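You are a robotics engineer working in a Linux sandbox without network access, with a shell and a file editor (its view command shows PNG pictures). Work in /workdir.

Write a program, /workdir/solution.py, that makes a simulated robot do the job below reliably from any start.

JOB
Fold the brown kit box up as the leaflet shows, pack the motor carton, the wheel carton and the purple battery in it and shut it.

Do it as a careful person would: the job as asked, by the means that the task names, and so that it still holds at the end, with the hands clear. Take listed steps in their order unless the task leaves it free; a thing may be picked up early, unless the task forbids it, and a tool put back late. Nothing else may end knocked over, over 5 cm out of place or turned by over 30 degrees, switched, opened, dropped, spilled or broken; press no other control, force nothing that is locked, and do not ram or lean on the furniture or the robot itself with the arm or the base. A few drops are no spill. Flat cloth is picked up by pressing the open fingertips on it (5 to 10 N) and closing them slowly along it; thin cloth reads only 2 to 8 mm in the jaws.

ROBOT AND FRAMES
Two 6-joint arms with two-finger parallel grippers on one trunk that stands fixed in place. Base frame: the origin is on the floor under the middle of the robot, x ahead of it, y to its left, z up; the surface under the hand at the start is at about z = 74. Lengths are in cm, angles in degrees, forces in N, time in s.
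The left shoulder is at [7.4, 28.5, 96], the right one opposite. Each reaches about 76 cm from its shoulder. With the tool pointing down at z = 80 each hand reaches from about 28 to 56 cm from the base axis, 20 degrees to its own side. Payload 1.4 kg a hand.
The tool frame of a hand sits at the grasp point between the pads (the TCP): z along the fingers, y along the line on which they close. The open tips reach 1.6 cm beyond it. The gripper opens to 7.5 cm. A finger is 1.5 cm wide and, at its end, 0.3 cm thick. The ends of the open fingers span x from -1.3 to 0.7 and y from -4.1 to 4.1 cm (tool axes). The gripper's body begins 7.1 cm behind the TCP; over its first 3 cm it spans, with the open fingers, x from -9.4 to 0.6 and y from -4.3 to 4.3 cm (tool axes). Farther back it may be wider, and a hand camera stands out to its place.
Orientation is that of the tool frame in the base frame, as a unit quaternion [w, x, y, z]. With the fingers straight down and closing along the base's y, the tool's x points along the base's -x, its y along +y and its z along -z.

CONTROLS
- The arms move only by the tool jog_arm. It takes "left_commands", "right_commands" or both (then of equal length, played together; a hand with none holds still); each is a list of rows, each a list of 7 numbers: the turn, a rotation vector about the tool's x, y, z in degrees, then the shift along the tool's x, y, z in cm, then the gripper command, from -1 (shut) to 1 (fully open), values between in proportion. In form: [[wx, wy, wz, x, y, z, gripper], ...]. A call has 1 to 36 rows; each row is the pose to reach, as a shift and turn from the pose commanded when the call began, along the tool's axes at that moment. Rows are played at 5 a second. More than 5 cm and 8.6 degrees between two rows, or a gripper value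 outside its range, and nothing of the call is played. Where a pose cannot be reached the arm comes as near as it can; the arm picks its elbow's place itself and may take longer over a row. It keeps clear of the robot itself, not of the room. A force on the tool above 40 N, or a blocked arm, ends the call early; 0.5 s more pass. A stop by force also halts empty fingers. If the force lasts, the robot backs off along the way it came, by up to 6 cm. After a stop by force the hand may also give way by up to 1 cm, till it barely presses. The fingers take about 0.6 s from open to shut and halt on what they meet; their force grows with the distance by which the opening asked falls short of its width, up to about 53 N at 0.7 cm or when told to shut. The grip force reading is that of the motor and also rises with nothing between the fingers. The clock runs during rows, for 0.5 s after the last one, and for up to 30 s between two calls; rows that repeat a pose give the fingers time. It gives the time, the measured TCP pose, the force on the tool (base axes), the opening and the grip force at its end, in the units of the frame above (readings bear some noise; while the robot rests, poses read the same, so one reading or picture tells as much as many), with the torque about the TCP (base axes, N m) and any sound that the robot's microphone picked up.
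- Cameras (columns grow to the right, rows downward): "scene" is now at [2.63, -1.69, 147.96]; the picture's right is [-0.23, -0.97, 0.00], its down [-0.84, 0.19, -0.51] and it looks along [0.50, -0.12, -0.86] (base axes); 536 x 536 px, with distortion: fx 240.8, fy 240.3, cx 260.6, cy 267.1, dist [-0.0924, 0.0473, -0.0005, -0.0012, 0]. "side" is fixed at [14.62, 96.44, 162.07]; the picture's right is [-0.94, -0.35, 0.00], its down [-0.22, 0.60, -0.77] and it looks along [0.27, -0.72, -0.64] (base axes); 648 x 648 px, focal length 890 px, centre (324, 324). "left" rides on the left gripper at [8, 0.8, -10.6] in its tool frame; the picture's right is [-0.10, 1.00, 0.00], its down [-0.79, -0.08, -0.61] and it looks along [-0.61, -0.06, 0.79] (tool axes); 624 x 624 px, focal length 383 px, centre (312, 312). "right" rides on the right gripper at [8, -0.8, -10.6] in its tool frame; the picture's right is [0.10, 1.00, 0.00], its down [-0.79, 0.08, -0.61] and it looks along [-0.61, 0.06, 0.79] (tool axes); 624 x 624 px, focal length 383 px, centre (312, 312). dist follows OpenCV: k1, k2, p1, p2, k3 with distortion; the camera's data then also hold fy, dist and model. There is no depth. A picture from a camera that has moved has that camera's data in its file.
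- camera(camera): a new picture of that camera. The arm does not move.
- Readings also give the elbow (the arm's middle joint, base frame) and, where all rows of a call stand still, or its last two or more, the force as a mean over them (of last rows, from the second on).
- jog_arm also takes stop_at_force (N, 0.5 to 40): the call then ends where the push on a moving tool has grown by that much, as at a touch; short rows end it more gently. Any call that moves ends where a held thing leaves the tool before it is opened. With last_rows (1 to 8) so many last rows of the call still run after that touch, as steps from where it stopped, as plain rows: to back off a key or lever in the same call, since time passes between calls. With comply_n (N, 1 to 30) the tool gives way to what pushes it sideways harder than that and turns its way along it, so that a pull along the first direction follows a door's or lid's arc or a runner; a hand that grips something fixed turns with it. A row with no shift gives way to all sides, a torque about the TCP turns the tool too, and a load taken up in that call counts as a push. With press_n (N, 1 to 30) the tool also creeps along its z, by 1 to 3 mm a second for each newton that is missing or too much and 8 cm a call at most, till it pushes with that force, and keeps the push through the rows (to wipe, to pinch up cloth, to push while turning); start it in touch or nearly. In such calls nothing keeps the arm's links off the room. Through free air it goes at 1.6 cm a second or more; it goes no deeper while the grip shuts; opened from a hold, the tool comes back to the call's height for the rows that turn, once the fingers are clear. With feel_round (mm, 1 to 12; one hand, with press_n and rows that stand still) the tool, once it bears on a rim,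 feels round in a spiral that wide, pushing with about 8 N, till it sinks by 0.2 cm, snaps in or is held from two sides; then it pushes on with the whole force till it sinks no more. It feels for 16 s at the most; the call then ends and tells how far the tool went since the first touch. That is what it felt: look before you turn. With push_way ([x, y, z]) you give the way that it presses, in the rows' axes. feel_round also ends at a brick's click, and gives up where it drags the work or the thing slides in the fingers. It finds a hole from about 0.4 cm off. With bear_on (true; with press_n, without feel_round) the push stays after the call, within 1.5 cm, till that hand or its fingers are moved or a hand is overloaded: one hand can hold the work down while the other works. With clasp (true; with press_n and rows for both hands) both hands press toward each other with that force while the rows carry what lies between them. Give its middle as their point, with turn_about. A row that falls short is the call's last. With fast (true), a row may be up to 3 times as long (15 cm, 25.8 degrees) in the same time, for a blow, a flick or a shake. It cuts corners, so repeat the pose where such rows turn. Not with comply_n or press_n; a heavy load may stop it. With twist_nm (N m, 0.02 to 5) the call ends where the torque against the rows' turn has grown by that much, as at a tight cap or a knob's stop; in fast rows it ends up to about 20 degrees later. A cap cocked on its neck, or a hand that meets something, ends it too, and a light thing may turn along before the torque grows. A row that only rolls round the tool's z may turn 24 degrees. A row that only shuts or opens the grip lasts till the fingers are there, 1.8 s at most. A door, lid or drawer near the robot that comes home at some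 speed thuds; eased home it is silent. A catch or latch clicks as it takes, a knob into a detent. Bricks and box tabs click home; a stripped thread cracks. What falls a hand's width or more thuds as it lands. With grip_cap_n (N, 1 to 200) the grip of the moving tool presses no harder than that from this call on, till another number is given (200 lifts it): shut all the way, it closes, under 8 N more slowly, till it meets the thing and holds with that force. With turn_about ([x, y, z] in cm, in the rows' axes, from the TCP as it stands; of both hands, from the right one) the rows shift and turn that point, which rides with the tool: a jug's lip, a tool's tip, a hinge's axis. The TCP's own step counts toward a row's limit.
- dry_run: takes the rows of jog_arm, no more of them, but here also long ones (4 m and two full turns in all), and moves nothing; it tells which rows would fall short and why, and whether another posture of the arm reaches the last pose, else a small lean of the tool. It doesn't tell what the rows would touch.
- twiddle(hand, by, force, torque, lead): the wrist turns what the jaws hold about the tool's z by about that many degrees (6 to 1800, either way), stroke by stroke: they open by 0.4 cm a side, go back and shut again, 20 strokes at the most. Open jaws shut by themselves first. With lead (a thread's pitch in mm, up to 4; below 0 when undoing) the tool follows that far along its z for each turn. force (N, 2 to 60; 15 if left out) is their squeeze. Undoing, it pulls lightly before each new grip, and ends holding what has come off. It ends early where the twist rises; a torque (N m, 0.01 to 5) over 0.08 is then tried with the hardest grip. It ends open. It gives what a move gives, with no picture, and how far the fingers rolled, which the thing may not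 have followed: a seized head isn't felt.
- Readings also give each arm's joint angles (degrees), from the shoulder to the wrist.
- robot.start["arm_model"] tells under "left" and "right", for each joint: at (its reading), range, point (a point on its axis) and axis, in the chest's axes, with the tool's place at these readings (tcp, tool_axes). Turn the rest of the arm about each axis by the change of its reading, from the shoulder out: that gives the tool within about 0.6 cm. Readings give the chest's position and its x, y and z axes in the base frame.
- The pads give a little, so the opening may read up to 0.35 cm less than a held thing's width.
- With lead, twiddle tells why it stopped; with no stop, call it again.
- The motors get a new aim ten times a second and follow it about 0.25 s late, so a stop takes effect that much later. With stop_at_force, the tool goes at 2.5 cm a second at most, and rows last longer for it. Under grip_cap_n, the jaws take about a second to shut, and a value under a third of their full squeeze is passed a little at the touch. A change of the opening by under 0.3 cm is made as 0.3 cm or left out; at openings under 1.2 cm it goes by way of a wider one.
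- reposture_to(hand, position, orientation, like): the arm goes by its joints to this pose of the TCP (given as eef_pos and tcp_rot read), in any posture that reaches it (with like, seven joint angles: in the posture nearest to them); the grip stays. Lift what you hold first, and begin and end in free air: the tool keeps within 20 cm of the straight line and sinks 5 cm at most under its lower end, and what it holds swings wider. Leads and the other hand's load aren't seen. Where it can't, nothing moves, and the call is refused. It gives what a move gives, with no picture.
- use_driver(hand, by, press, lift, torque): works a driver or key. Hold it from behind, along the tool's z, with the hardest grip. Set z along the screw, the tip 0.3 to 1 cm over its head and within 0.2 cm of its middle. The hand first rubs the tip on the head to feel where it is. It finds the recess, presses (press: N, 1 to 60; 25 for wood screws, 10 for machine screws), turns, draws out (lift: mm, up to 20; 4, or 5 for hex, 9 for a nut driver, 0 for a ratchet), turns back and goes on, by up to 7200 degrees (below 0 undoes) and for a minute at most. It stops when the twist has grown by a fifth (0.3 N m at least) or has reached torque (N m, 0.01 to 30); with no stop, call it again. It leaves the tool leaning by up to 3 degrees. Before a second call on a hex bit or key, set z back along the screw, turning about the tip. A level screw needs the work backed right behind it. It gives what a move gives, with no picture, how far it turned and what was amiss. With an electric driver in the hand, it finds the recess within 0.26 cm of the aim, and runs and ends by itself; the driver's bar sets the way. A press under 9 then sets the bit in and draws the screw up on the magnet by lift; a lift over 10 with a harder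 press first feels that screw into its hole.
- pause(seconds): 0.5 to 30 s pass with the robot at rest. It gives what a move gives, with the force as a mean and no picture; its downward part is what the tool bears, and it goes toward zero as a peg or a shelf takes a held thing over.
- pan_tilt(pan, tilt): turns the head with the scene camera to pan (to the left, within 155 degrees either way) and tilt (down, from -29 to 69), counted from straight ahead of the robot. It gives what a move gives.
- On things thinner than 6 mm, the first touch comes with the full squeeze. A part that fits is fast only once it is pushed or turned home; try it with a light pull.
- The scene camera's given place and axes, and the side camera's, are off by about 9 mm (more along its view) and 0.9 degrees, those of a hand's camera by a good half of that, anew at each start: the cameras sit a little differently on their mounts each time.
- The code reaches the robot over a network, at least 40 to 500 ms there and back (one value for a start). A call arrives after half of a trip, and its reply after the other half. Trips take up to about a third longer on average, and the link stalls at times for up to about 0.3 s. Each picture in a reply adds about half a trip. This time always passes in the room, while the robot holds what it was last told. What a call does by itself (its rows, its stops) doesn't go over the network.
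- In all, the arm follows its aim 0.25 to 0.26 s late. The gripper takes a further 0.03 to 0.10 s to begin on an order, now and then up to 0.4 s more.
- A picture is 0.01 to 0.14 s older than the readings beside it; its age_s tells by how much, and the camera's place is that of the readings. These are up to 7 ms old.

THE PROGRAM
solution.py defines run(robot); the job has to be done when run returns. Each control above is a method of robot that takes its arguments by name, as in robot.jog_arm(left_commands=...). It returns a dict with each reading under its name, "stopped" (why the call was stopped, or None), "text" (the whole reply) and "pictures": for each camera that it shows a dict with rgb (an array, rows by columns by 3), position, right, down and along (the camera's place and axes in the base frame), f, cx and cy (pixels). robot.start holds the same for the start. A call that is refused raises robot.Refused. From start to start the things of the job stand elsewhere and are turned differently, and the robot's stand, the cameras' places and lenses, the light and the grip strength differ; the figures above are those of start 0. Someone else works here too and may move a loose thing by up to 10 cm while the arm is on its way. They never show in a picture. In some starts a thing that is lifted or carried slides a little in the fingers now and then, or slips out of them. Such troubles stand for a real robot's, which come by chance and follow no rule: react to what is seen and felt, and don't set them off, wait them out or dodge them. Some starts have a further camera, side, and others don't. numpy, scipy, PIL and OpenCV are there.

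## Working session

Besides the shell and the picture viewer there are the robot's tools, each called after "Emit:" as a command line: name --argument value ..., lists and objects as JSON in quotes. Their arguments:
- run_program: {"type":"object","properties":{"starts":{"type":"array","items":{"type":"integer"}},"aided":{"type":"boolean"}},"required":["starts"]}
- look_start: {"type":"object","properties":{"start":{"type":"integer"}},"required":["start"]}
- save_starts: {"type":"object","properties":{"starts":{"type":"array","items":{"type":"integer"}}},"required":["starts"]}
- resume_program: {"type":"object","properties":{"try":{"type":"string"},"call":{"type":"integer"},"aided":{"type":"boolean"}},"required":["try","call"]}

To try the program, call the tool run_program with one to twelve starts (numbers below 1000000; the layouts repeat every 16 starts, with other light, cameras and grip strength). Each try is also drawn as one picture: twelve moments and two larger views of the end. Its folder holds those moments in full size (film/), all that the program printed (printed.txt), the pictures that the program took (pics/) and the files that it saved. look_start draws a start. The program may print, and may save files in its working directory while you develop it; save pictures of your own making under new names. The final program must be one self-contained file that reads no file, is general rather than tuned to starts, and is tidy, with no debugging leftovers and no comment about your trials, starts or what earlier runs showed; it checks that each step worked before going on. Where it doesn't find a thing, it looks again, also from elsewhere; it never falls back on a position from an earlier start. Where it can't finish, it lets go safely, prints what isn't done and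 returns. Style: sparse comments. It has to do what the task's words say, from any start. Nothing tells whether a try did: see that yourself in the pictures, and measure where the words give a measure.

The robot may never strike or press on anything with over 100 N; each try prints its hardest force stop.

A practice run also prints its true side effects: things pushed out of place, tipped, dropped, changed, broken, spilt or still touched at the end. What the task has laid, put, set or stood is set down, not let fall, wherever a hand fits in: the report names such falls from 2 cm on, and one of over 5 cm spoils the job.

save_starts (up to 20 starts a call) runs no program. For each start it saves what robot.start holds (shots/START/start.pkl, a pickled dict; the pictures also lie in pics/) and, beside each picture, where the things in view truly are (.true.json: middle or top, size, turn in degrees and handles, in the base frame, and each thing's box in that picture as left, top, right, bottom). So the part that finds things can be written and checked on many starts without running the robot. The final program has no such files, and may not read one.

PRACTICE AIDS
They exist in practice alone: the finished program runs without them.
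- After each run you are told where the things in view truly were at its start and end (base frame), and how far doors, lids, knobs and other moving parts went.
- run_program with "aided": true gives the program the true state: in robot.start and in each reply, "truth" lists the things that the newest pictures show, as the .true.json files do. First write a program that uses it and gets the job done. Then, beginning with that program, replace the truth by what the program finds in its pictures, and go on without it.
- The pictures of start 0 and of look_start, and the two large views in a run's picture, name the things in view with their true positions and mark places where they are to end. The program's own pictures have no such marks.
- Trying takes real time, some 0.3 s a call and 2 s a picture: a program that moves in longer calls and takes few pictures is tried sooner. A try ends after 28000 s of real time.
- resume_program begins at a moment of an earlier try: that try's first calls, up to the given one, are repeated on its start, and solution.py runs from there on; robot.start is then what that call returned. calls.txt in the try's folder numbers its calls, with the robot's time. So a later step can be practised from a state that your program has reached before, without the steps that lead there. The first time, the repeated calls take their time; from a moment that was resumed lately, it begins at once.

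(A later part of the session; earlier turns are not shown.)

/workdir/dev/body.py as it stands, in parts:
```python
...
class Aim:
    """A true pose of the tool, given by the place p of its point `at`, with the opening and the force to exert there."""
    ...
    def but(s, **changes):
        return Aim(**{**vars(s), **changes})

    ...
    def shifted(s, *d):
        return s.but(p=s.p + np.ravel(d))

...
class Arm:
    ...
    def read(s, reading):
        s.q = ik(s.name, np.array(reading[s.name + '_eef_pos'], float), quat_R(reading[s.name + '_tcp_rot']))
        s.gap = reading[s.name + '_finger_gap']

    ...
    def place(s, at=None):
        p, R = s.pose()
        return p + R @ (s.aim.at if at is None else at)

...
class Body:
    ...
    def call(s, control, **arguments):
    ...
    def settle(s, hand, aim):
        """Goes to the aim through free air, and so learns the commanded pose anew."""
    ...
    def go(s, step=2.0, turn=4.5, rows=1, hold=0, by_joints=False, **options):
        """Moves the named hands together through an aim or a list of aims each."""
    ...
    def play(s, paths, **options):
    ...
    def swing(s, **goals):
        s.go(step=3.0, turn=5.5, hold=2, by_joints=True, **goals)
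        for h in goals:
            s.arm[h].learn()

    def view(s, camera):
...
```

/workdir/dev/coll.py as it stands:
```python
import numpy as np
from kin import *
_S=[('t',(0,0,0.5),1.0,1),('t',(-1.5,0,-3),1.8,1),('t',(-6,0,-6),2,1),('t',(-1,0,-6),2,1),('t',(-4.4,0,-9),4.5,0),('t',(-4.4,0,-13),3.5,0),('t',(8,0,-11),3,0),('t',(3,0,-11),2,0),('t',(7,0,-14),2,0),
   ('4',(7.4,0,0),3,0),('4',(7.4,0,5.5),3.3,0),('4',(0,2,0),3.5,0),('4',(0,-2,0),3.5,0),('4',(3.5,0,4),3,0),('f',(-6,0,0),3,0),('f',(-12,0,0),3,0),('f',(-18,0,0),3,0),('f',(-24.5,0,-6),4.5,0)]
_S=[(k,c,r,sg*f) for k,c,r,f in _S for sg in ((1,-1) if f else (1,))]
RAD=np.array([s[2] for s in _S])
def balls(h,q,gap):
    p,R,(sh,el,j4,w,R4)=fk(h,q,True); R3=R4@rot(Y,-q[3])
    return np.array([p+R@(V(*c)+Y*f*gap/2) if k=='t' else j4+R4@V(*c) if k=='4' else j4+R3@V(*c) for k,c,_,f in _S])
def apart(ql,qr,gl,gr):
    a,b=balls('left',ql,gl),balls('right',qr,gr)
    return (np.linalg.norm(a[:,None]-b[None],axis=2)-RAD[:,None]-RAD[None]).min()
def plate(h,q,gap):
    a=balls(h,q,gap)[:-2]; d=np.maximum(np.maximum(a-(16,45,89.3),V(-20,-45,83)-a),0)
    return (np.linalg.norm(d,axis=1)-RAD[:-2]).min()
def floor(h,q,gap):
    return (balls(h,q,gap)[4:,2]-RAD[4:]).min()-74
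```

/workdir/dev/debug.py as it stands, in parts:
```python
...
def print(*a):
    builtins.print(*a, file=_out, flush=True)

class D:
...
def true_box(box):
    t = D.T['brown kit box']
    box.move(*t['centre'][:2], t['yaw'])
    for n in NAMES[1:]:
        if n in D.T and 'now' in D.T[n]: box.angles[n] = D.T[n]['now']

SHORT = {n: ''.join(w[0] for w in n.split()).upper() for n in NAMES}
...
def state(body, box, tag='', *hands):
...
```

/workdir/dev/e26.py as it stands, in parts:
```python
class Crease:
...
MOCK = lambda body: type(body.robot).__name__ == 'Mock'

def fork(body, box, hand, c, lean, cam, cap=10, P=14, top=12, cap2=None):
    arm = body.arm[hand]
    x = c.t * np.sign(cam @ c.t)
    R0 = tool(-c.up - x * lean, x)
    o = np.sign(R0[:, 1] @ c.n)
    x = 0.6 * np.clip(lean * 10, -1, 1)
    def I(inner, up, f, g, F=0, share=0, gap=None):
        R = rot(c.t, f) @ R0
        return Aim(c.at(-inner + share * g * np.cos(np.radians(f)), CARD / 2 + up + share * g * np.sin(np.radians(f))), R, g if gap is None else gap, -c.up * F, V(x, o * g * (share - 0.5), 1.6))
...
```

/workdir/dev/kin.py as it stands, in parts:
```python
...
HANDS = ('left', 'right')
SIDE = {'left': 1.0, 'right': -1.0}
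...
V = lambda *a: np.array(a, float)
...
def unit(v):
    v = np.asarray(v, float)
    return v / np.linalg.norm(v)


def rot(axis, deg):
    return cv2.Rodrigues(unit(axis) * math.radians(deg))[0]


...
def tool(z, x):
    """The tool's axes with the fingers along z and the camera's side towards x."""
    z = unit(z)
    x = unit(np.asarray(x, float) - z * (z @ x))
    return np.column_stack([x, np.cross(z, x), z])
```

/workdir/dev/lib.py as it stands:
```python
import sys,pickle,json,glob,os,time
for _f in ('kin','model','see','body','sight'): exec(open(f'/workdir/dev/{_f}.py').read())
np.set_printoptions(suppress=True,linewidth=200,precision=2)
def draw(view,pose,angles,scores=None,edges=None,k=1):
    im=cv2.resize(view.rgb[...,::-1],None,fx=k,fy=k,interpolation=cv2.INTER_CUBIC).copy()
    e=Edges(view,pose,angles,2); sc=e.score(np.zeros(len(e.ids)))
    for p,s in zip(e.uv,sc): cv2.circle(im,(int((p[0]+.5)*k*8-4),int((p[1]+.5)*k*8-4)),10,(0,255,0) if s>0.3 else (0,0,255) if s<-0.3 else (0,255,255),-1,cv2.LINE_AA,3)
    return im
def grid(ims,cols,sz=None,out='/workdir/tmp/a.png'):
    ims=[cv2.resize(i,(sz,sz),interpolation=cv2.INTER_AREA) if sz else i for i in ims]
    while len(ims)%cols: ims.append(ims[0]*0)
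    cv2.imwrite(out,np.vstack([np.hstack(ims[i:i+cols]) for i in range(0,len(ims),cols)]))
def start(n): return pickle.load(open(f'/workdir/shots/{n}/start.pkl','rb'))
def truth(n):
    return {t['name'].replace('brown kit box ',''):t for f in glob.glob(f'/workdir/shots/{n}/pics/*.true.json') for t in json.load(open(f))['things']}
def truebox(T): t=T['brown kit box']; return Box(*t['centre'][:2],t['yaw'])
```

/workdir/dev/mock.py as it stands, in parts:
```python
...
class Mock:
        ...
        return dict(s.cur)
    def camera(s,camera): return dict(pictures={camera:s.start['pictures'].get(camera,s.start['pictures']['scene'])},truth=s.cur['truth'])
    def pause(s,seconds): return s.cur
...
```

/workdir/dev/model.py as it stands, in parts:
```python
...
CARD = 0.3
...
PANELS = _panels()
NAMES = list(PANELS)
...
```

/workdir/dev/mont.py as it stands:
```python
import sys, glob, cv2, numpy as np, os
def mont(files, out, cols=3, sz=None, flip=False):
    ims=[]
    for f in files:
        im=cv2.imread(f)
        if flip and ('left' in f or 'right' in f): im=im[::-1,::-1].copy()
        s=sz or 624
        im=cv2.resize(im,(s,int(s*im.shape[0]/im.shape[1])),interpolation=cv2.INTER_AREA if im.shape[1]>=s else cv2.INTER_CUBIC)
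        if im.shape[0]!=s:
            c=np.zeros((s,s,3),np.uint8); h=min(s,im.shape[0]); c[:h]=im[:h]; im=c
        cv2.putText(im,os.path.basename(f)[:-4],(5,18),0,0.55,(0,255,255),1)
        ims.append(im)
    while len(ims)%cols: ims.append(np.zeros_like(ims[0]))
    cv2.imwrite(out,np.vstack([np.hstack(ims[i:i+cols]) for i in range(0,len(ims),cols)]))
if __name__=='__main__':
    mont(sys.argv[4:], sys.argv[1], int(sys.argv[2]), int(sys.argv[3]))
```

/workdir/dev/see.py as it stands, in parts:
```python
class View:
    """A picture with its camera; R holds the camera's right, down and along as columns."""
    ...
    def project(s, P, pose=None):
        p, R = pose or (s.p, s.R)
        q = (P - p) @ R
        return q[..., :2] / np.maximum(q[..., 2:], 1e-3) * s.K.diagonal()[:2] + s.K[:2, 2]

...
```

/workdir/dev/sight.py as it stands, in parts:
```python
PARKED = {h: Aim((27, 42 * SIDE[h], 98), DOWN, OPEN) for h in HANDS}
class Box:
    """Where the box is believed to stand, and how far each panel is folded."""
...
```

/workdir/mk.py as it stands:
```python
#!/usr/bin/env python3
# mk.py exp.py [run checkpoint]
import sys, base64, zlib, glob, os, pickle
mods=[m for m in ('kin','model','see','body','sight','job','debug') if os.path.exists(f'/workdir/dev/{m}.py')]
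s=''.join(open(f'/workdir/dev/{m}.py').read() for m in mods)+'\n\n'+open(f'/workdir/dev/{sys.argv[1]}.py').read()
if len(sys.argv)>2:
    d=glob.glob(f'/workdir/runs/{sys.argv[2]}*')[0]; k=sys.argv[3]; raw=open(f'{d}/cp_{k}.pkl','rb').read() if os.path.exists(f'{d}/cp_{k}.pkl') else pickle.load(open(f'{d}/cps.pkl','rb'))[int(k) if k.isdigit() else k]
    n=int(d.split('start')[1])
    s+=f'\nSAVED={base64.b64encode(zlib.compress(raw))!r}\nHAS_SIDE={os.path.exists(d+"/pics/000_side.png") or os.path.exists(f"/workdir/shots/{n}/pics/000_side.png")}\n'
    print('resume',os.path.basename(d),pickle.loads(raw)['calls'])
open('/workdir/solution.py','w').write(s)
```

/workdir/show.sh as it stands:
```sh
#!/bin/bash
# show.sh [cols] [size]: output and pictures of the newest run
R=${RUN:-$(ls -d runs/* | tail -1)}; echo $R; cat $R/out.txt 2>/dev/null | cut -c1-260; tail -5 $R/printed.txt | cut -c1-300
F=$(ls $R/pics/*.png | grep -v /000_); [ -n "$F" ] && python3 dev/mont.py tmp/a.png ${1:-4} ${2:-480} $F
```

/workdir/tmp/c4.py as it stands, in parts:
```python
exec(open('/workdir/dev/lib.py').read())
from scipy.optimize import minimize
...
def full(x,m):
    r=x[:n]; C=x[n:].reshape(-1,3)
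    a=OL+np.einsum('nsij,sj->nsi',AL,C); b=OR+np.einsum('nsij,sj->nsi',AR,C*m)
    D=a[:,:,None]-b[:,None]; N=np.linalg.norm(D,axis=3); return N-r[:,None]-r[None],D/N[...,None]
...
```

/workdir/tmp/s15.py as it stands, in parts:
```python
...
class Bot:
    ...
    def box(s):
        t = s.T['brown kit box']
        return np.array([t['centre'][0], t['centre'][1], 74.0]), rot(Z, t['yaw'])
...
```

Emit:
resume_program --try "020_start11" --call 29 --aided true

```text
start 11: the program ran to its end; ended at 176 s after 45 calls; force stops 0; side effects: none; picture: runs/046_start11/film.png
truly, at the start (base frame, cm): brown kit box middle [38.7, 5.2, 74.1], turned 9.0 degrees; motor carton middle [48.6, -21.8, 75.9], turned -85.0 degrees; brown kit box inside top [38.7, 5.4, 74.3], turned 9.0 degrees; wheel carton middle [41.2, -22.2, 75.6], turned -85.0 degrees; purple battery middle [33.7, -22.6, 75.2], turned -90.0 degrees; blue parts tray middle [41.2, -22.2, 74.6], turned -87.0 degrees; brown kit box inner wall middle [41.3, -11.1, 74.1], turned to 0.0 degrees (shut 90.0, open 0.0); brown kit box left side middle [27.3, 3.4, 74.1], turned to 0.0 degrees (shut 90.0, open 0.0); brown kit box left front ear middle [29.0, -7.7, 74.1], turned to -0.0 degrees (shut 90.0, open 0.0); brown kit box wall top middle [40.9, -8.4, 74.1], turned to -0.0 degrees (shut 90.0, open 0.0); brown kit box front wall middle [40.4, -5.7, 74.1], turned to -0.0 degrees (shut 90.0, open 0.0); brown kit box left back ear middle [25.6, 14.3, 74.1], turned to 0.0 degrees (shut 90.0, open 0.0); brown kit box back wall middle [37.0, 16.2, 74.1], turned to -0.0 degrees (shut 90.0, open 0.0); brown kit box right front ear middle [51.9, -4.1, 74.1], turned to -0.0 degrees (shut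 90.0, open 0.0); brown kit box left lid wing middle [24.9, 25.3, 74.1], turned to 0.0 degrees (shut 90.0, open 0.0); brown kit box right side middle [50.1, 7.0, 74.1], turned to 0.0 degrees (shut 90.0, open 0.0)
truly, at the end (base frame, cm): brown kit box middle [38.7, 5.2, 74.1], turned 9.0 degrees; motor carton middle [48.6, -21.8, 75.9], turned -85.0 degrees; brown kit box inside top [38.7, 5.4, 74.3], turned 9.0 degrees; wheel carton middle [41.2, -22.2, 75.6], turned -85.0 degrees; purple battery middle [33.7, -22.6, 75.2], turned -90.0 degrees; brown kit box left side middle [27.3, 3.5, 74.2], turned to 0.2 degrees (shut 90.0, open 0.0); brown kit box left back ear middle [25.6, 14.3, 74.2], turned to 0.2 degrees (shut 90.0, open 0.0); brown kit box back wall middle [37.0, 16.2, 74.2], turned to 0.1 degrees (shut 90.0, open 0.0); brown kit box front wall middle [40.4, -5.7, 74.2], turned to 0.1 degrees (shut 90.0, open 0.0); brown kit box left front ear middle [29.0, -7.7, 74.2], turned to 0.2 degrees (shut 90.0, open 0.0); brown kit box right side middle [50.1, 7.0, 74.1], turned to -0.0 degrees (shut 90.0, open 0.0); brown kit box left lid wing middle [24.9, 25.3, 74.2], turned to 0.0 degrees (shut 90.0, open 0.0); brown kit box lid middle [35.4, 26.6, 74.2], turned to -0.1 degrees (shut 90.0, open 0.0); brown kit box wall top middle [40.8, -8.4, 74.2], turned to 0.0 degrees (shut 90.0, open 0.0); brown kit box right back ear middle [48.4, 17.9, 74.2], turned to 0.5 degrees (shut 90.0, open 0.0); brown kit box inner wall middle [41.3, -11.1, 74.2], turned to 0.0 degrees (shut 90.0, open 0.0)
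truly, parts that move: brown kit box inner wall turns from 90 (shut) to 0 (open) degrees: 0 at the start, 0 to 0 on the way, 0 at the end; brown kit box left side turns from 90 (shut) to 0 (open) degrees: 0 at the start, 0 to 0.2 on the way, 0.2 at the end; brown kit box left front ear turns from 90 (shut) to 0 (open) degrees: -0 at the start, -0 to 0.2 on the way, 0.2 at the end; brown kit box wall top turns from 90 (shut) to 0 (open) degrees: -0 at the start, -0 to -0 on the way, 0 at the end; brown kit box front wall turns from 90 (shut) to 0 (open) degrees: -0 at the start, -0 to 0.1 on the way, 0.1 at the end; brown kit box left back ear turns from 90 (shut) to 0 (open) degrees: 0 at the start, 0 to 0.2 on the way, 0.2 at the end; brown kit box back wall turns from 90 (shut) to 0 (open) degrees: -0 at the start, -0 to 0.2 on the way, 0.1 at the end; brown kit box right front ear turns from 90 (shut) to 0 (open) degrees: -0 at the start, -0 to -0 on the way, 0 at the end
```

```bash
cd /workdir && ./show.sh
```

```text
runs/046_start11
8 a 17 off 6.2 cm 7 deg dq [-0.  6.  2. -2. -3. -1.] F [0.6, -0.6, 18.6]
8 a 20 off 7.1 cm 8 deg dq [-0.  7.  3. -3. -3. -1.] F [0.3, -1.0, 21.4]
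8 a 23 off 8.0 cm 9 deg dq [-0.  8.  3. -3. -4. -1.] F [-4.4, 0.5, 25.4]
8 a 26 off 9.0 cm 10 deg dq [-0.  8.  4. -4. -4. -1.] F [-4.3, 1.1, 28.0]
8 a 29 off 9.7 cm 11 deg dq [-0.  9.  4. -4. -5. -1.] F [0.4, -1.8, 30.6]
8 a 32 off 10.2 cm 11 deg dq [-0. 10.  5. -4. -6. -1.] F [-0.4, -0.4, 31.2]
8 b off 8.7 cm 9 deg dq [-0.  8.  4. -4. -4.  0.] F [0.1, -2.0, 26.6]
8 c off 5.1 cm 6 deg dq [-0.  5.  2. -2. -3. -0.] F [-3.7, 2.6, 25.1] clock: 125.3
left_eef_pos: [45.92, 9.13, 75.64]
left_tcp_rot: [0.024, 0.656, 0.755, -0.003]
left_for
off 5.1 cm 6 deg dq [-0.  5.  2. -2. -3. -0.] F [-4.8, 2.0, 25.3]
off 5.1 cm 6 deg dq [-0.  5.  2. -2. -3. -0.] F [-4.3, 2.4, 24.6]
-6 a 17 off 4.0 cm 4 deg dq [ 0.  5.  2. -3. -2.  1.] F [0.9, 1.4, 19.9]
-6 a 20 off 4.6 cm 5 deg dq [ 0.  5.  3. -4. -2.  1.] F [1.5, 0.6, 21.8]
-6 a 23 off 5.1 cm 5 deg dq [ 0.  6.  3. -4. -2.  1.] F [1.9, -0.8, 26.1]
-6 a 26 off 5.5 cm 5 deg dq [ 0.  7.  3. -5. -3.  1.] F [2.1, 0.3, 27.7]
-6 a 29 off 6.0 cm 6 deg dq [ 0.  7.  3. -5. -3.  1.] F [2.0, 0.9, 29.8]
-6 a 32 off 6.2 cm 6 deg dq [ 0.  7.  4. -6. -3.  1.] F [2.3, 1.2, 31.2]
-6 b off 5.6 cm 6 deg dq [-0.  7.  3. -5. -4. -1.] F [-0.2, -0.7, 27.4]
-6 c off 3.3 cm 3 deg dq [-0.  4.  2. -3. -1.  0.] F [-0.6, 1.7, 25.2] clock: 169.7
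left_eef_pos: [32.19, 7.33, 75.83]
left_tcp_rot: [0.027, 0.653, 0.757, -0.001]
left_for
off 3.3 cm 3 deg dq [-0.  4.  2. -3. -1.  0.] F [-0.3, 0.6, 25.3]
off 3.3 cm 3 deg dq [-0.  4.  2. -3. -1.  0.] F [-0.5, 0.0, 24.9]
```

```bash
cd /workdir && python3 - <<'E'
s=open('/workdir/dev/e26.py').read()
s=s[:s.index('def fork')]+'''def fork(body, box, hand, c, lean, cam, cap=15, P=24, top=(8, 18, 30), inward=2):
    arm = body.arm[hand]
    x = c.t * np.sign(cam @ c.t)
    R0 = tool(-c.up - x * lean, x)
    o = np.sign(R0[:, 1] @ c.n)
    x = 0.6 * np.clip(lean * 10, -1, 1)
    def I(inner, up, f, g, F=0, share=0, gap=None, side=0):
        R = rot(c.t, f) @ R0
        return Aim(c.at(-inner + share * g * np.cos(np.radians(f)), CARD / 2 + up + share * g * np.sin(np.radians(f))), R, g if gap is None else gap, -c.up * F - c.n * side, V(x, o * g * (share - 0.5), 1.6))
    g0 = min(7.5, c.L + 2.4)
    inner = g0 - 0.6 - c.L
    ang = lambda: D.T[c.name]['now'] + (D.T['inner wall']['now'] if c.name == 'wall top' else 0)
    log = []
    note = lambda: log.append(f"{ang():.0f}/{arm.gap:.2f}/{D.last[hand + '_gripper_force']:.0f}")
    body.swing(**{hand: I(inner, 3, -4, g0)})
    body.go(**{hand: [I(inner, 1.0, -4, g0), I(inner, 0, -4, g0), I(inner, 0, -4, g0, P * 0.75, 0.3)]}, step=0.7, hold=1, grip_cap_n=9)
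    body.go(**{hand: I(inner, 0, -4, g0 - 0.6, P * 0.8, 0.25, gap=0)}, hold=3, grip_cap_n=9); note()
    inner = max(arm.gap + 0.3, c.L) - c.L
    def G(f):
        k = np.radians(f + 2.5)
        return inner * np.cos(k) + np.sqrt(max(c.L ** 2 - (inner * np.sin(k)) ** 2, 0))
    body.go(**{hand: I(inner, 0, -4, G(-4), P, 0.1, 0, inward)}, hold=1, grip_cap_n=9)
    f0, best = -4, 0
    for f in top:
        body.play({hand: [I(inner, 0, k, G(k), P, 0, 0, inward) for k in np.linspace(f0, f, 2 + int((f - f0) / 2.5))[1:]]}, grip_cap_n=cap)
        f0 = f; best = max(best, ang()); note()
        if arm.gap < c.L - 1.2 and not MOCK(body): break
    body.call('pause', seconds=2)
    body.go(**{hand: [I(inner, 0, f, 7.5, P * 0.7), I(inner, 0, f, 7.5, 0), I(inner, 3 + best / 20, f / 2, 7.5)]}, hold=1, grip_cap_n=200)
    p0 = box.place; true_box(box)
    print(SHORT[c.name], 'lean', lean, 'cap', cap, ' '.join(log), f'rest {ang():.1f}', (box.place - p0).round(1))
    return best


def exp(body, box):
    body.view('side')
    for hand, name, at, L, lean, cam in (('left', 'right side', 3, 4.8, 0.05, Y), ('left', 'lid flap', 0, 3.95, 0.05, -X), ('left', 'right lid wing', 23, 3.95, 0.05, Y), ('left', 'left lid wing', 23, 3.95, 0.05, Y),
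                                         ('right', 'wall top', 0, 5.15, 0.05, -X), ('right', 'left side', -3, 4.8, 0.05, -Y)):
        if hand == 'right' and name == 'wall top': body.swing(left=PARKED['left'])
        for k in range(2):
            true_box(box)
            try:
                if fork(body, box, hand, Crease(box, name, at, L), lean, cam, top=(8, 16, 24)) > 20 or MOCK(body): break
            except Trouble as e:
                print(name, e)
                if not MOCK(body): body.settle(hand, Aim(body.arm[hand].place() + 5 * Z, body.arm[hand].aim.R))
                break
    body.view('side')
'''
open('/workdir/dev/e31.py','w').write(s)
E
./mk.py e31 020_start11 cal && python3 dev/mock.py 11; grep cannot tmp/out.txt
```

```text
resume 020_start11 29
mock ok 117
```

Emit:
resume_program --try "020_start11" --call 29 --aided true

```text
start 11: the program ran to its end; ended at 206 s after 51 calls; force stops 0; side effects: none; picture: runs/047_start11/film.png
truly, at the start (base frame, cm): brown kit box middle [38.7, 5.2, 74.1], turned 9.0 degrees; motor carton middle [48.6, -21.8, 75.9], turned -85.0 degrees; brown kit box inside top [38.7, 5.4, 74.3], turned 9.0 degrees; wheel carton middle [41.2, -22.2, 75.6], turned -85.0 degrees; purple battery middle [33.7, -22.6, 75.2], turned -90.0 degrees; blue parts tray middle [41.2, -22.2, 74.6], turned -87.0 degrees; brown kit box inner wall middle [41.3, -11.1, 74.1], turned to 0.0 degrees (shut 90.0, open 0.0); brown kit box left side middle [27.3, 3.4, 74.1], turned to 0.0 degrees (shut 90.0, open 0.0); brown kit box left front ear middle [29.0, -7.7, 74.1], turned to -0.0 degrees (shut 90.0, open 0.0); brown kit box wall top middle [40.9, -8.4, 74.1], turned to -0.0 degrees (shut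 90.0, open 0.0); brown kit box front wall middle [40.4, -5.7, 74.1], turned to -0.0 degrees (shut 90.0, open 0.0); brown kit box left back ear middle [25.6, 14.3, 74.1], turned to 0.0 degrees (shut 90.0, open 0.0); brown kit box back wall middle [37.0, 16.2, 74.1], turned to -0.0 degrees (shut 90.0, open 0.0); brown kit box right front ear middle [51.9, -4.1, 74.1], turned to -0.0 degrees (shut 90.0, open 0.0); brown kit box left lid wing middle [24.9, 25.3, 74.1], turned to 0.0 degrees (shut 90.0, open 0.0); brown kit box right side middle [50.1, 7.0, 74.1], turned to 0.0 degrees (shut 90.0, open 0.0)
truly, at the end (base frame, cm): brown kit box middle [37.5, 4.5, 74.1], turned 8.0 degrees; brown kit box inside top [37.5, 4.7, 74.3], turned 8.0 degrees; wheel carton middle [41.2, -22.2, 75.6], turned -85.0 degrees; purple battery middle [33.7, -22.6, 75.2], turned -90.0 degrees; brown kit box left side middle [26.0, 2.9, 74.4], turned to 6.8 degrees (shut 90.0, open 0.0); brown kit box left front ear middle [27.6, -8.2, 74.4], turned to 0.0 degrees (shut 90.0, open 0.0); brown kit box front wall middle [39.0, -6.4, 74.2], turned to 0.2 degrees (shut 90.0, open 0.0); brown kit box wall top middle [39.4, -9.2, 74.2], turned to 4.2 degrees (shut 90.0, open 0.0); brown kit box left back ear middle [24.5, 13.8, 74.4], turned to 0.2 degrees (shut 90.0, open 0.0); brown kit box inner wall middle [39.8, -11.8, 74.4], turned to 0.8 degrees (shut 90.0, open 0.0); brown kit box back wall middle [35.9, 15.5, 74.1], turned to 0.0 degrees (shut 90.0, open 0.0); brown kit box right side middle [48.9, 6.1, 74.3], turned to 4.0 degrees (shut 90.0, open 0.0); brown kit box right front ear middle [50.5, -5.0, 74.3], turned to 0.5 degrees (shut 90.0, open 0.0); blue parts tray middle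 [41.2, -22.2, 74.6], turned -87.0 degrees; brown kit box lid flap middle [33.1, 35.9, 74.6], turned to 13.7 degrees (shut 90.0, open 0.0); brown kit box left lid wing middle [24.0, 24.8, 74.2], turned to 0.2 degrees (shut 90.0, open 0.0)
truly, parts that move: brown kit box inner wall turns from 90 (shut) to 0 (open) degrees: 0 at the start, -0.2 to 14.8 on the way, 0.8 at the end; brown kit box left side turns from 90 (shut) to 0 (open) degrees: 0 at the start, 0 to 24.8 on the way, 6.8 at the end; brown kit box left front ear turns from 90 (shut) to 0 (open) degrees: -0 at the start, -0 to -0 on the way, 0 at the end; brown kit box wall top turns from 90 (shut) to 0 (open) degrees: -0 at the start, -0 to 18.6 on the way, 4.2 at the end; brown kit box front wall turns from 90 (shut) to 0 (open) degrees: -0 at the start, -0.2 to 0.3 on the way, 0.2 at the end; brown kit box left back ear turns from 90 (shut) to 0 (open) degrees: 0 at the start, 0 to 0.2 on the way, 0.2 at the end; brown kit box back wall turns from 90 (shut) to 0 (open) degrees: -0 at the start, -0.1 to 0.2 on the way, 0 at the end; brown kit box right front ear turns from 90 (shut) to 0 (open) degrees: -0 at the start, -0 to 0.6 on the way, 0.5 at the end
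```

```bash
cd /workdir && ./show.sh
```

```text
runs/047_start11
RS lean 0.05 cap 15 0/5.90/12 13/5.38/10 20/4.92/8 3/2.92/0 rest 3.8 [-0.6  0.   0. ]
FLAP lean 0.05 cap 15 0/5.50/7 15/5.40/11 26/5.28/12 35/4.56/7 rest 13.7 [ 0.1 -0.7  0. ]
RLW lean 0.05 cap 15 0/4.84/12 13/4.18/11 21/3.66/13 28/3.66/13 rest 9.8 [-0.3 -0.1  0. ]
   !! 59 left hand out of reach, approached as far as the arm can: row 11 (row 11: the arm would meet the robot's body; short by 0.5 cm and 1.0 degrees)
left lid wing a move fell short
WT lean 0.05 cap 15 0/6.74/8 14/6.64/12 26/6.50/11 33/5.46/6 rest 5.0 [0.  0.1 0. ]
LS lean 0.05 cap 15 0/6.36/6 14/6.28/12 25/6.14/12 7/0.76/0 rest 6.8 [-0.4  0.  -1. ]
```

```bash
cd /workdir && cat > tmp/top.py <<'E'
exec(open('/workdir/dev/lib.py').read())
ims=[]
for n in range(16):
    S=start(n); v=View(S['pictures']['scene']); T=truth(n); k=4.2
    xs=85-np.arange(int(75*k))/k; ys=60-np.arange(int(110*k))/k
    P=np.stack([*np.meshgrid(xs,ys,indexing='ij'),np.full((len(xs),len(ys)),74.)],-1)
    uv=v.project(P).astype(np.float32); im=cv2.remap(v.rgb[...,::-1],uv,None,cv2.INTER_LINEAR); im=np.clip(im*(110/np.median(im[im>0])),0,255).astype(np.uint8)
    px=lambda p:(int((60-p[1])*k),int((85-p[0])*k))
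    for x in range(20,81,10): cv2.line(im,px((x,60)),px((x,57)),(255,255,255)); cv2.line(im,px((x,-47)),px((x,-50)),(255,255,255))
    for b,c in ((truebox(T),(0,255,0)),(Box(40,12,0),(255,255,0))):
        for _,_,poly in PANELS.values(): cv2.polylines(im,[np.array([px(b.at(*q,0)) for q in poly])],True,c,1)
    cv2.putText(im,str(n),(20,20),0,0.7,(255,255,255),2); ims.append(im)
    l=T.get('box leaflet'); t=T['blue parts tray']; print(n,l and (l['centre'],l['yaw'],l.get('size')),t['centre'],t['yaw'],[k for k in T if k not in NAMES and not any(w in k for w in ('kit','tray','leaflet','carton','battery','inside'))])
grid(ims,4)
E
python3 tmp/top.py
```

```text
0 None [48.7, -27.3, 74.6] 137.0 []
1 None [51.8, -14.6, 74.6] -68.0 []
2 None [49.5, -15.5, 74.6] -2.0 []
3 None [40.4, -27.6, 74.6] 6.0 []
4 None [38.6, -17.9, 74.6] -109.0 []
5 None [59.9, -19.4, 74.6] 78.0 []
6 None [55.0, -18.7, 74.6] -141.0 []
7 None [43.6, -32.7, 74.6] -38.0 []
8 None [45.4, -18.9, 74.6] -51.0 []
9 None [39.2, -17.1, 74.6] 19.0 []
10 None [33.5, -25.8, 74.6] -18.0 []
11 None [41.2, -22.2, 74.6] -87.0 []
12 None [40.1, -26.9, 74.6] -11.0 []
13 None [27.2, -27.1, 74.6] 23.0 []
14 None [51.2, -14.7, 74.6] 101.0 []
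15 None [48.9, -34.6, 74.6] -46.0 []
```

View /workdir/tmp/a.png

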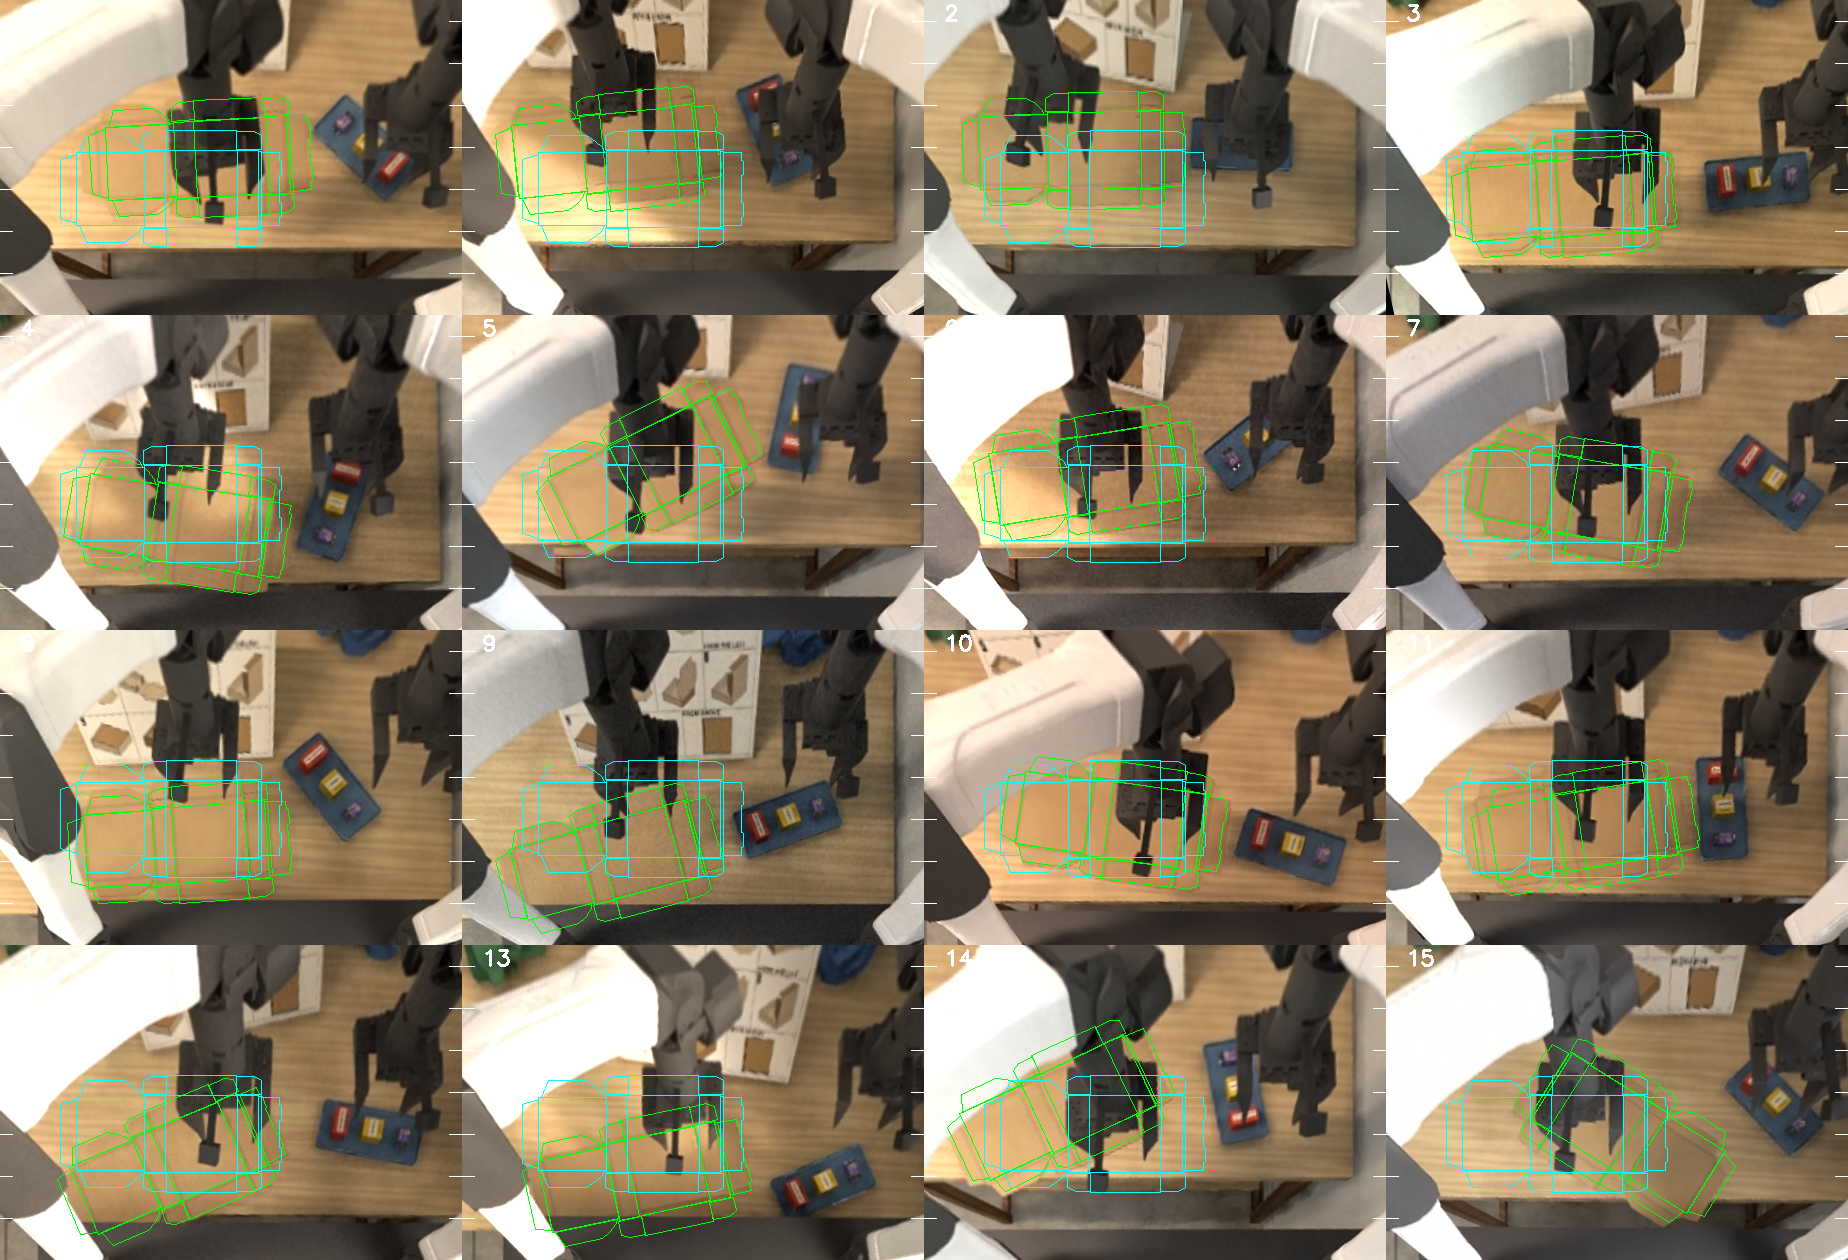

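```bash
cd /workdir && cat dev/e16.py dev/e17.py; for r in runs/02[6-9]*; do echo $r; grep -v '!!' $r/out.txt | cut -c1-200 | tail -12; done
```

```text
def exp(body, box):
    R = box.R @ rot(Y, 4) @ tool(V(0, -0.45, -1), Y)
    def S(a, r, N=0, T=0, up=0, out=0):
        c, s = np.cos(np.radians(a)), np.sin(np.radians(a))
        return Aim(box.at(9.15 + r * c + out, 4, r * s + up), R, 7.5, box.R @ V(-N * c - T * s, 0, -N * s + T * c), V(0, 3.75, 1.6))
    st = lambda t: state(body, box, t, 'left')
    D.calls = 55; body.settle('left', S(0, 5.4, up=8)); body.view('side'); true_box(box)
    H = Aim(box.at(-7, -1, 0.3), box.R @ tool(V(0.2, 1.0, -1), -Y))
    body.swing(left=S(0, 5.4, up=6), right=H.shifted(0, 0, 5))
    body.go(right=[H, H.but(F=(0, 0, -14))], step=1); state(body, box, 'hold', 'right')
    body.view('side')
    for top in (60, 90, 90, 130, 165):
        true_box(box); a0 = box.angles['right side']
        if a0 < 10 and type(body.robot).__name__ != 'Mock': break
        c, s = np.cos(np.radians(a0)), np.sin(np.radians(a0))
        e = min(4.8 * s - 0.2, 1.5)
        d = S(a0, 4.8, up=-e, out=0.8)
        body.go(left=[d.shifted(0, 0, 4), d, d.but(F=(0, 0, -4 * (a0 < 15)))], step=1)
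        body.go(left=S(a0, 4.8, up=-e).but(F=box.R @ V(-3, 0, -2 * (a0 < 15))), hold=1, step=0.3); st('in')
        for a1 in np.arange(a0 // 20 * 20 + 20, top + 19, 20):
            a1 = min(a1, top)
            path = []
            for a in np.linspace(a0, a1, 5)[1:]:
                N = np.interp(a, (0, 30, 60, 80), (6, 6, 3, 0)) * (1 if e < 0.5 else 0.6)
                if a <= 90: path.append(S(a, 4.8, N, np.interp(a, (0, 60), (0.5, 2.5)), up=-e))
                else: path.append(S(a, 4.8 - max(e, 1.2), 0, 2.5, up=0.3 * (a - 90) / 90))
            body.go(left=path); st(f'a {a1:.0f}'); a0 = a1
        if top > 100: body.view('side')
        cur = body.arm['left'].aim
        body.go(left=[S(a, 3.8, 0, 1) for a in range(int(top), 89, -15)] + [S(90, 3.5, out=6)] if top > 80 else [cur.but(F=(0, 0, 0)).shifted(box.R @ V(2, 0, 0))], step=1); st('released')
        body.call('pause', seconds=5); st('after 5 s')
        body.go(left=S(0, 5.4, up=7))
    body.call('pause', seconds=30); st('after 30 s')
    body.view('side')
def exp(body, box):
    def S(a, r, T=0, f=-4, out=0):
        R = box.R @ rot(Y, -f) @ tool(V(0, -0.45, -1), Y)
        c, s = np.cos(np.radians(a)), np.sin(np.radians(a))
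        return Aim(box.at(9.15 + r * c + .15 * s + out, 4, r * s - .15 * c + .15), R, 7.5, box.R @ V(-T * s, 0, T * c), V(0, 3.75, 1.6))
    st = lambda t: state(body, box, t)
    body.view('side'); true_box(box)
    for a, T, t in ((95, 3.5, 30), (95, 3.5, 90), (120, 4.5, 0), (120, 4.5, 3), (120, 4.5, 10), (120, 4.5, 30), (140, 5, 3), (140, 5, 30)):
        body.go(left=[S(90, 3.6, 2), S(min(a, 110), 3.6, T), S(a, 3.6, T)], rows=3); st(f'a {a} T {T}')
        if t:
            for k in range(0, t, 30): body.call('pause', seconds=min(t, 30))
            st(f'held {t}')
        body.go(left=[S(min(a, 110), 3.6, 2), S(90, 3.6), S(90, 3.6, out=3)], rows=3); st('   released')
runs/026_start3
[75 187s] a 20: box -0.1 0.0 0.1 y0 t0 |  | l 10.7,4.3,0.5 e -3.0,0.3,-1.1 F -3,0,-0 g 7.5/0
[76 188s] a 40: box -0.1 0.0 0.1 y0 t0 |  | l 7.7,4.9,1.1 e -5.1,0.9,-2.0 F -0,-1,-2 g 7.5/0
[77 190s] a 60: box -0.1 0.0 0.1 y0 t0 |  | l 7.7,4.6,2.5 e -3.8,0.6,-1.6 F 0,-0,-2 g 7.5/0
[78 192s] a 80: box -0.1 0.0 0.1 y0 t0 |  | l 7.8,4.3,3.9 e -2.1,0.3,-0.8 F -0,-1,-2 g 7.5/0
[79 193s] a 100: box 0.0 0.0 0.1 y0 t0 |  | l 6.1,4.6,2.5 e -2.5,0.6,-1.1 F -0,-1,0 g 7.5/0
[80 195s] a 120: box 0.0 0.0 0.1 y0 t0 |  | l 6.4,4.6,2.7 e -1.0,0.6,-0.5 F -2,-2,-3 g 7.5/0
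[81 196s] a 140: box 0.0 0.0 0.1 y0 t0 |  | l 6.6,4.5,2.5 e 0.2,0.5,0.1 F -1,-3,-9 g 7.5/0
[82 198s] a 160: box 0.0 0.0 0.1 y0 t0 |  | l 7.0,4.3,1.8 e 1.2,0.3,0.4 F -2,-3,-7 g 7.5/0
[83 200s] a 165: box -0.1 0.0 0.1 y0 t0 |  | l 7.0,4.3,1.5 e 1.4,0.3,0.3 F -2,-3,-7 g 7.5/0
[85 204s] released: box -0.1 0.0 0.1 y0 t0 |  | l 15.3,3.8,3.7 e 0.1,-0.2,0.2 F -0,0,1 g 7.5/0
[86 209s] after 5 s: box 0.0 0.0 0.1 y0 t0 |  | l 15.1,3.9,3.6 e -0.0,-0.1,0.1 F -0,0,0 g 7.5/0
[88 241s] after 30 s: box 0.0 0.0 0.1 y0 t0 |  | l 14.5,4.0,7.1 e -0.0,-0.0,0.1 F 0,-0,-1 g 7.5/0
runs/027_start3
[95 247s] after 5 s: box -0.2 0.2 0.1 y1 t0 | RS 51 LS 1 | l 15.3,3.8,3.7 e 0.1,-0.2,0.2 F 0,0,-1 g 7.5/0
[98 252s] in: box 0.0 0.0 0.1 y0 t0 | LS 1 RS 59 | l 11.3,4.2,2.0 e -0.8,0.2,-0.2 F -2,-0,0 g 7.5/0
[99 254s] a 60: box 0.0 0.0 0.1 y0 t0 | LS 1 RS 66 | l 10.8,4.2,2.3 e -0.7,0.2,-0.4 F -3,-1,-1 g 7.5/0
[100 255s] a 80: box 0.0 0.0 0.1 y0 t0 | LS 1 RS 82 | l 9.6,4.2,2.7 e -0.4,0.2,-0.5 F -2,-1,-2 g 7.5/0
[101 257s] a 100: box 0.0 0.0 0.1 y0 t0 | LS 1 RS 88 | l 9.1,4.3,2.7 e 0.5,0.3,-0.6 F -4,-0,2 g 7.5/0
[102 258s] a 120: box -0.1 0.0 0.1 y0 t0 | LS 1 RS 91 | l 8.8,4.4,2.7 e 1.3,0.4,-0.3 F -4,-1,-1 g 7.5/0
[103 260s] a 140: box -0.1 0.0 0.1 y0 t0 | LS 1 RS 92 | l 8.7,4.4,2.7 e 2.1,0.4,0.4 F -4,-2,-3 g 7.5/0
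[104 262s] a 160: box -0.1 0.0 0.1 y0 t0 | LS 1 RS 92 | l 8.7,4.3,2.1 e 2.7,0.3,0.8 F -3,-2,-4 g 7.5/0
[105 263s] a 165: box -0.1 0.0 0.1 y0 t0 | LS 1 RS 93 | l 8.7,4.2,1.9 e 2.8,0.2,0.8 F -3,-2,-5 g 7.5/0
[107 267s] released: box -0.4 0.2 0.1 y1 t0 | RS 54 LS 1 | l 15.3,3.8,3.6 e 0.1,-0.2,0.1 F -0,0,0 g 7.5/0
[108 273s] after 5 s: box -0.4 0.2 0.1 y1 t0 | RS 54 LS 1 | l 15.1,3.9,3.6 e -0.0,-0.1,0.1 F 0,0,-0 g 7.5/0
[110 305s] after 30 s: box -0.4 0.2 0.1 y1 t0 | LS 1 RS 53 | l 14.8,3.8,7.1 e 0.2,-0.2,0.1 F -0,0,-0 g 7.5/0
runs/028_start3
[104 260s] a 110 T 6: box -1.1 0.4 0.1 y4 t0 | LS 1 RS 95 | l 7.3,5.2,2.7 e -0.7,1.2,-0.9 F -6,-2,0 g 7.5/0
[105 261s] a 120 T 6: box -1.1 0.4 0.1 y4 t0 | LS 1 RS 97 | l 7.2,5.3,2.7 e -0.3,1.3,-0.7 F -5,-2,-4 g 7.5/0
[106 263s] a 130 T 6: box -1.1 0.4 0.1 y4 t0 | LS 1 RS 100 | l 7.0,5.2,2.6 e 0.1,1.2,-0.4 F -6,-2,-2 g 7.5/1
[107 264s] a 130 T 8: box -1.1 0.4 0.1 y4 t0 | LS 1 RS 114 | l 6.4,5.3,2.5 e -0.6,1.3,-0.5 F -7,-1,-2 g 7.5/0
[109 267s] released: box -1.1 0.4 0.1 y4 t0 | RS 61 LS 1 | l 12.4,3.9,3.7 e 0.1,-0.1,-0.0 F -1,1,2 g 7.5/0
[110 269s] a 90 T 2: box -1.1 0.4 0.1 y4 t0 | RS 79 LS 1 | l 8.7,4.3,3.3 e -0.6,0.3,-0.4 F -1,-1,-1 g 7.5/0
[111 270s] a 110 T 4: box -1.1 0.4 0.1 y4 t0 | RS 94 LS 1 | l 7.4,4.3,3.1 e -0.7,0.3,-0.4 F -4,-0,0 g 7.5/0
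[112 272s] a 130 T 6: box -1.2 0.4 0.1 y4 t0 | RS 114 LS 1 | l 6.4,4.2,2.8 e -0.5,0.2,-0.2 F -4,-0,-4 g 7.5/0
[113 274s] a 145 T 7: box -1.2 0.4 0.1 y4 t0 | RS 135 LS 1 RBE -1 RFE -1 | l 5.5,4.2,2.2 e -0.8,0.2,-0.1 F -3,-0,-7 g 7.5/0
[114 275s] a 160 T 7: box -1.2 0.4 0.1 y4 t0 | RS 136 LS 1 RBE -3 RFE -3 | l 5.9,4.2,1.7 e 0.1,0.2,0.2 F -2,-1,-8 g 7.5/0
[116 278s] released: box -1.2 0.4 0.1 y4 t0 | RS 75 LS 1 RBE -1 RFE -1 | l 12.5,3.9,3.8 e 0.2,-0.1,0.1 F -1,1,3 g 7.5/0
[117 280s] let go: box -1.6 -0.2 0.1 y4 t0 | RS 75 LS 1 RBE -1 RFE -1 | l 12.2,4.0,3.7 e -0.1,-0.0,-0.0 F -1,0,2 g 7.5/0
runs/029_start3
[119 411s] a 120 T 4.5: box -0.7 0.2 0.1 y2 t0 | RS 97 LS 1
[120 421s] held 10: box -0.7 0.2 0.1 y2 t0 | RS 97 LS 1
[121 424s]    released: box -0.7 0.2 0.1 y2 t0 | RS 57 LS 1
[122 427s] a 120 T 4.5: box -0.8 0.3 0.1 y2 t0 | RS 97 LS 1
[123 457s] held 30: box -0.8 0.3 0.1 y3 t0 | RS 97 LS 1
[124 460s]    released: box -0.9 0.3 0.1 y3 t0 | RS 57 LS 1
[125 462s] a 140 T 5: box -0.9 0.3 0.1 y3 t0 | RS 106 LS 1
[126 466s] held 3: box -0.9 0.3 0.1 y3 t0 | RS 106 LS 1
[127 469s]    released: box -0.9 0.3 0.1 y3 t0 | RS 61 LS 1
[128 471s] a 140 T 5: box -0.9 0.3 0.1 y3 t0 | RS 114 LS 1
[129 502s] held 30: box -0.9 0.3 0.1 y3 t0 | RS 114 LS 1
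[130 505s]    released: box -0.9 0.3 0.1 y3 t0 | RS 67 LS 1
```

```bash
cd /workdir && cat > dev/e32.py <<'E'
def exp(body, box):
    body.view('side'); true_box(box)
    for P, drag, goal in ((7, 0.3, (39, 13, 0)), (4, 0.3, (43, 16, 10)), (12, 0.3, (39, 13, 0)), (7, 0.5, (43, 16, -10))):
        spots = {'left': V(0, 18, CARD), 'right': V(0, -8, CARD)}
        Rs = {h: tool(V(0.1, -0.25 * SIDE[h], -1), -X) for h in HANDS}
        stages = [Box(*(box.place + (goal - box.place) * t)) for t in np.linspace(0, 1, 5)]
        up, path = {}, {}
        for h in HANDS:
            pts = [b.at(spots[h]) for b in stages]
            way = unit(pts[-1] - pts[0])
            A = Aim(pts[0], Rs[h])
            up[h] = A.shifted(0, 0, 3)
            path[h] = [A, A.but(F=-P * Z)] + [A.but(p=p, F=P * (drag * way - Z)) for p in pts] + [A.but(p=pts[-1], F=-P * Z), A.but(p=pts[-1]), A.but(p=pts[-1] + 3 * Z)]
        body.swing(**up)
        body.go(**{h: p[:7] for h, p in path.items()}, step=1, hold=2)
        state(body, Box(*goal), f'P {P}', *HANDS)
        body.go(**{h: p[7:] for h, p in path.items()}, step=1)
        state(body, Box(*goal), f'P {P}')
        true_box(box)
E
./mk.py e32 020_start11 cal && python3 dev/mock.py 11; grep cannot tmp/out.txt
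```

```text
resume 020_start11 29
mock ok 40
```

Emit:
resume_program --try "020_start11" --call 29 --aided true

```text
start 11: the program ran to its end; ended at 118 s after 13 calls; force stops 0; side effects: none; picture: runs/048_start11/film.png
truly, at the start (base frame, cm): brown kit box middle [38.7, 5.2, 74.1], turned 9.0 degrees; motor carton middle [48.6, -21.8, 75.9], turned -85.0 degrees; brown kit box inside top [38.7, 5.4, 74.3], turned 9.0 degrees; wheel carton middle [41.2, -22.2, 75.6], turned -85.0 degrees; purple battery middle [33.7, -22.6, 75.2], turned -90.0 degrees; blue parts tray middle [41.2, -22.2, 74.6], turned -87.0 degrees; brown kit box inner wall middle [41.3, -11.1, 74.1], turned to 0.0 degrees (shut 90.0, open 0.0); brown kit box left side middle [27.3, 3.4, 74.1], turned to 0.0 degrees (shut 90.0, open 0.0); brown kit box left front ear middle [29.0, -7.7, 74.1], turned to -0.0 degrees (shut 90.0, open 0.0); brown kit box wall top middle [40.9, -8.4, 74.1], turned to -0.0 degrees (shut 90.0, open 0.0); brown kit box front wall middle [40.4, -5.7, 74.1], turned to -0.0 degrees (shut 90.0, open 0.0); brown kit box left back ear middle [25.6, 14.3, 74.1], turned to 0.0 degrees (shut 90.0, open 0.0); brown kit box back wall middle [37.0, 16.2, 74.1], turned to -0.0 degrees (shut 90.0, open 0.0); brown kit box right front ear middle [51.9, -4.1, 74.1], turned to -0.0 degrees (shut 90.0, open 0.0); brown kit box left lid wing middle [24.9, 25.3, 74.1], turned to 0.0 degrees (shut 90.0, open 0.0); brown kit box right side middle [50.1, 7.0, 74.1], turned to 0.0 degrees (shut 90.0, open 0.0)
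truly, at the end (base frame, cm): brown kit box middle [43.1, 15.6, 74.1], turned -6.0 degrees; motor carton middle [48.6, -21.8, 75.9], turned -85.0 degrees; brown kit box inside top [43.2, 15.7, 74.3], turned -6.0 degrees; wheel carton middle [41.2, -22.2, 75.6], turned -85.0 degrees; purple battery middle [33.7, -22.6, 75.2], turned -90.0 degrees; brown kit box front wall middle [42.0, 4.5, 74.2], turned to 0.1 degrees (shut 90.0, open 0.0); brown kit box lid middle [45.3, 37.1, 74.1], turned to -0.0 degrees (shut 90.0, open 0.0); brown kit box wall top middle [41.8, 1.8, 74.2], turned to 0.0 degrees (shut 90.0, open 0.0); brown kit box back wall middle [44.3, 26.6, 74.1], turned to 0.0 degrees (shut 90.0, open 0.0); brown kit box inner wall middle [41.5, -0.9, 74.2], turned to -0.0 degrees (shut 90.0, open 0.0); brown kit box right lid wing middle [55.9, 36.3, 74.2], turned to 0.5 degrees (shut 90.0, open 0.0); brown kit box left front ear middle [30.5, 5.5, 74.2], turned to 0.1 degrees (shut 90.0, open 0.0); brown kit box right front ear middle [53.5, 3.2, 74.2], turned to 0.0 degrees (shut 90.0, open 0.0); brown kit box left lid wing middle [34.8, 38.5, 74.2], turned to 0.3 degrees (shut 90.0, open 0.0); brown kit box right back ear middle [55.7, 25.4, 74.2], turned to 0.0 degrees (shut 90.0, open 0.0); brown kit box lid flap middle [46.3, 47.1, 74.2], turned to 0.5 degrees (shut 90.0, open 0.0)
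truly, parts that move: brown kit box inner wall turns from 90 (shut) to 0 (open) degrees: 0 at the start, 0 to 0 on the way, -0 at the end; brown kit box left side turns from 90 (shut) to 0 (open) degrees: 0 at the start, 0 to 0.1 on the way, 0.1 at the end; brown kit box left front ear turns from 90 (shut) to 0 (open) degrees: -0 at the start, -0 to 0.1 on the way, 0.1 at the end; brown kit box wall top turns from 90 (shut) to 0 (open) degrees: -0 at the start, -0 to -0 on the way, 0 at the end; brown kit box front wall turns from 90 (shut) to 0 (open) degrees: -0 at the start, -0 to 0.1 on the way, 0.1 at the end; brown kit box left back ear turns from 90 (shut) to 0 (open) degrees: 0 at the start, 0 to 0.1 on the way, 0.1 at the end; brown kit box back wall turns from 90 (shut) to 0 (open) degrees: -0 at the start, -0.2 to -0 on the way, 0 at the end; brown kit box right front ear turns from 90 (shut) to 0 (open) degrees: -0 at the start, -0 to -0 on the way, 0 at the end
```

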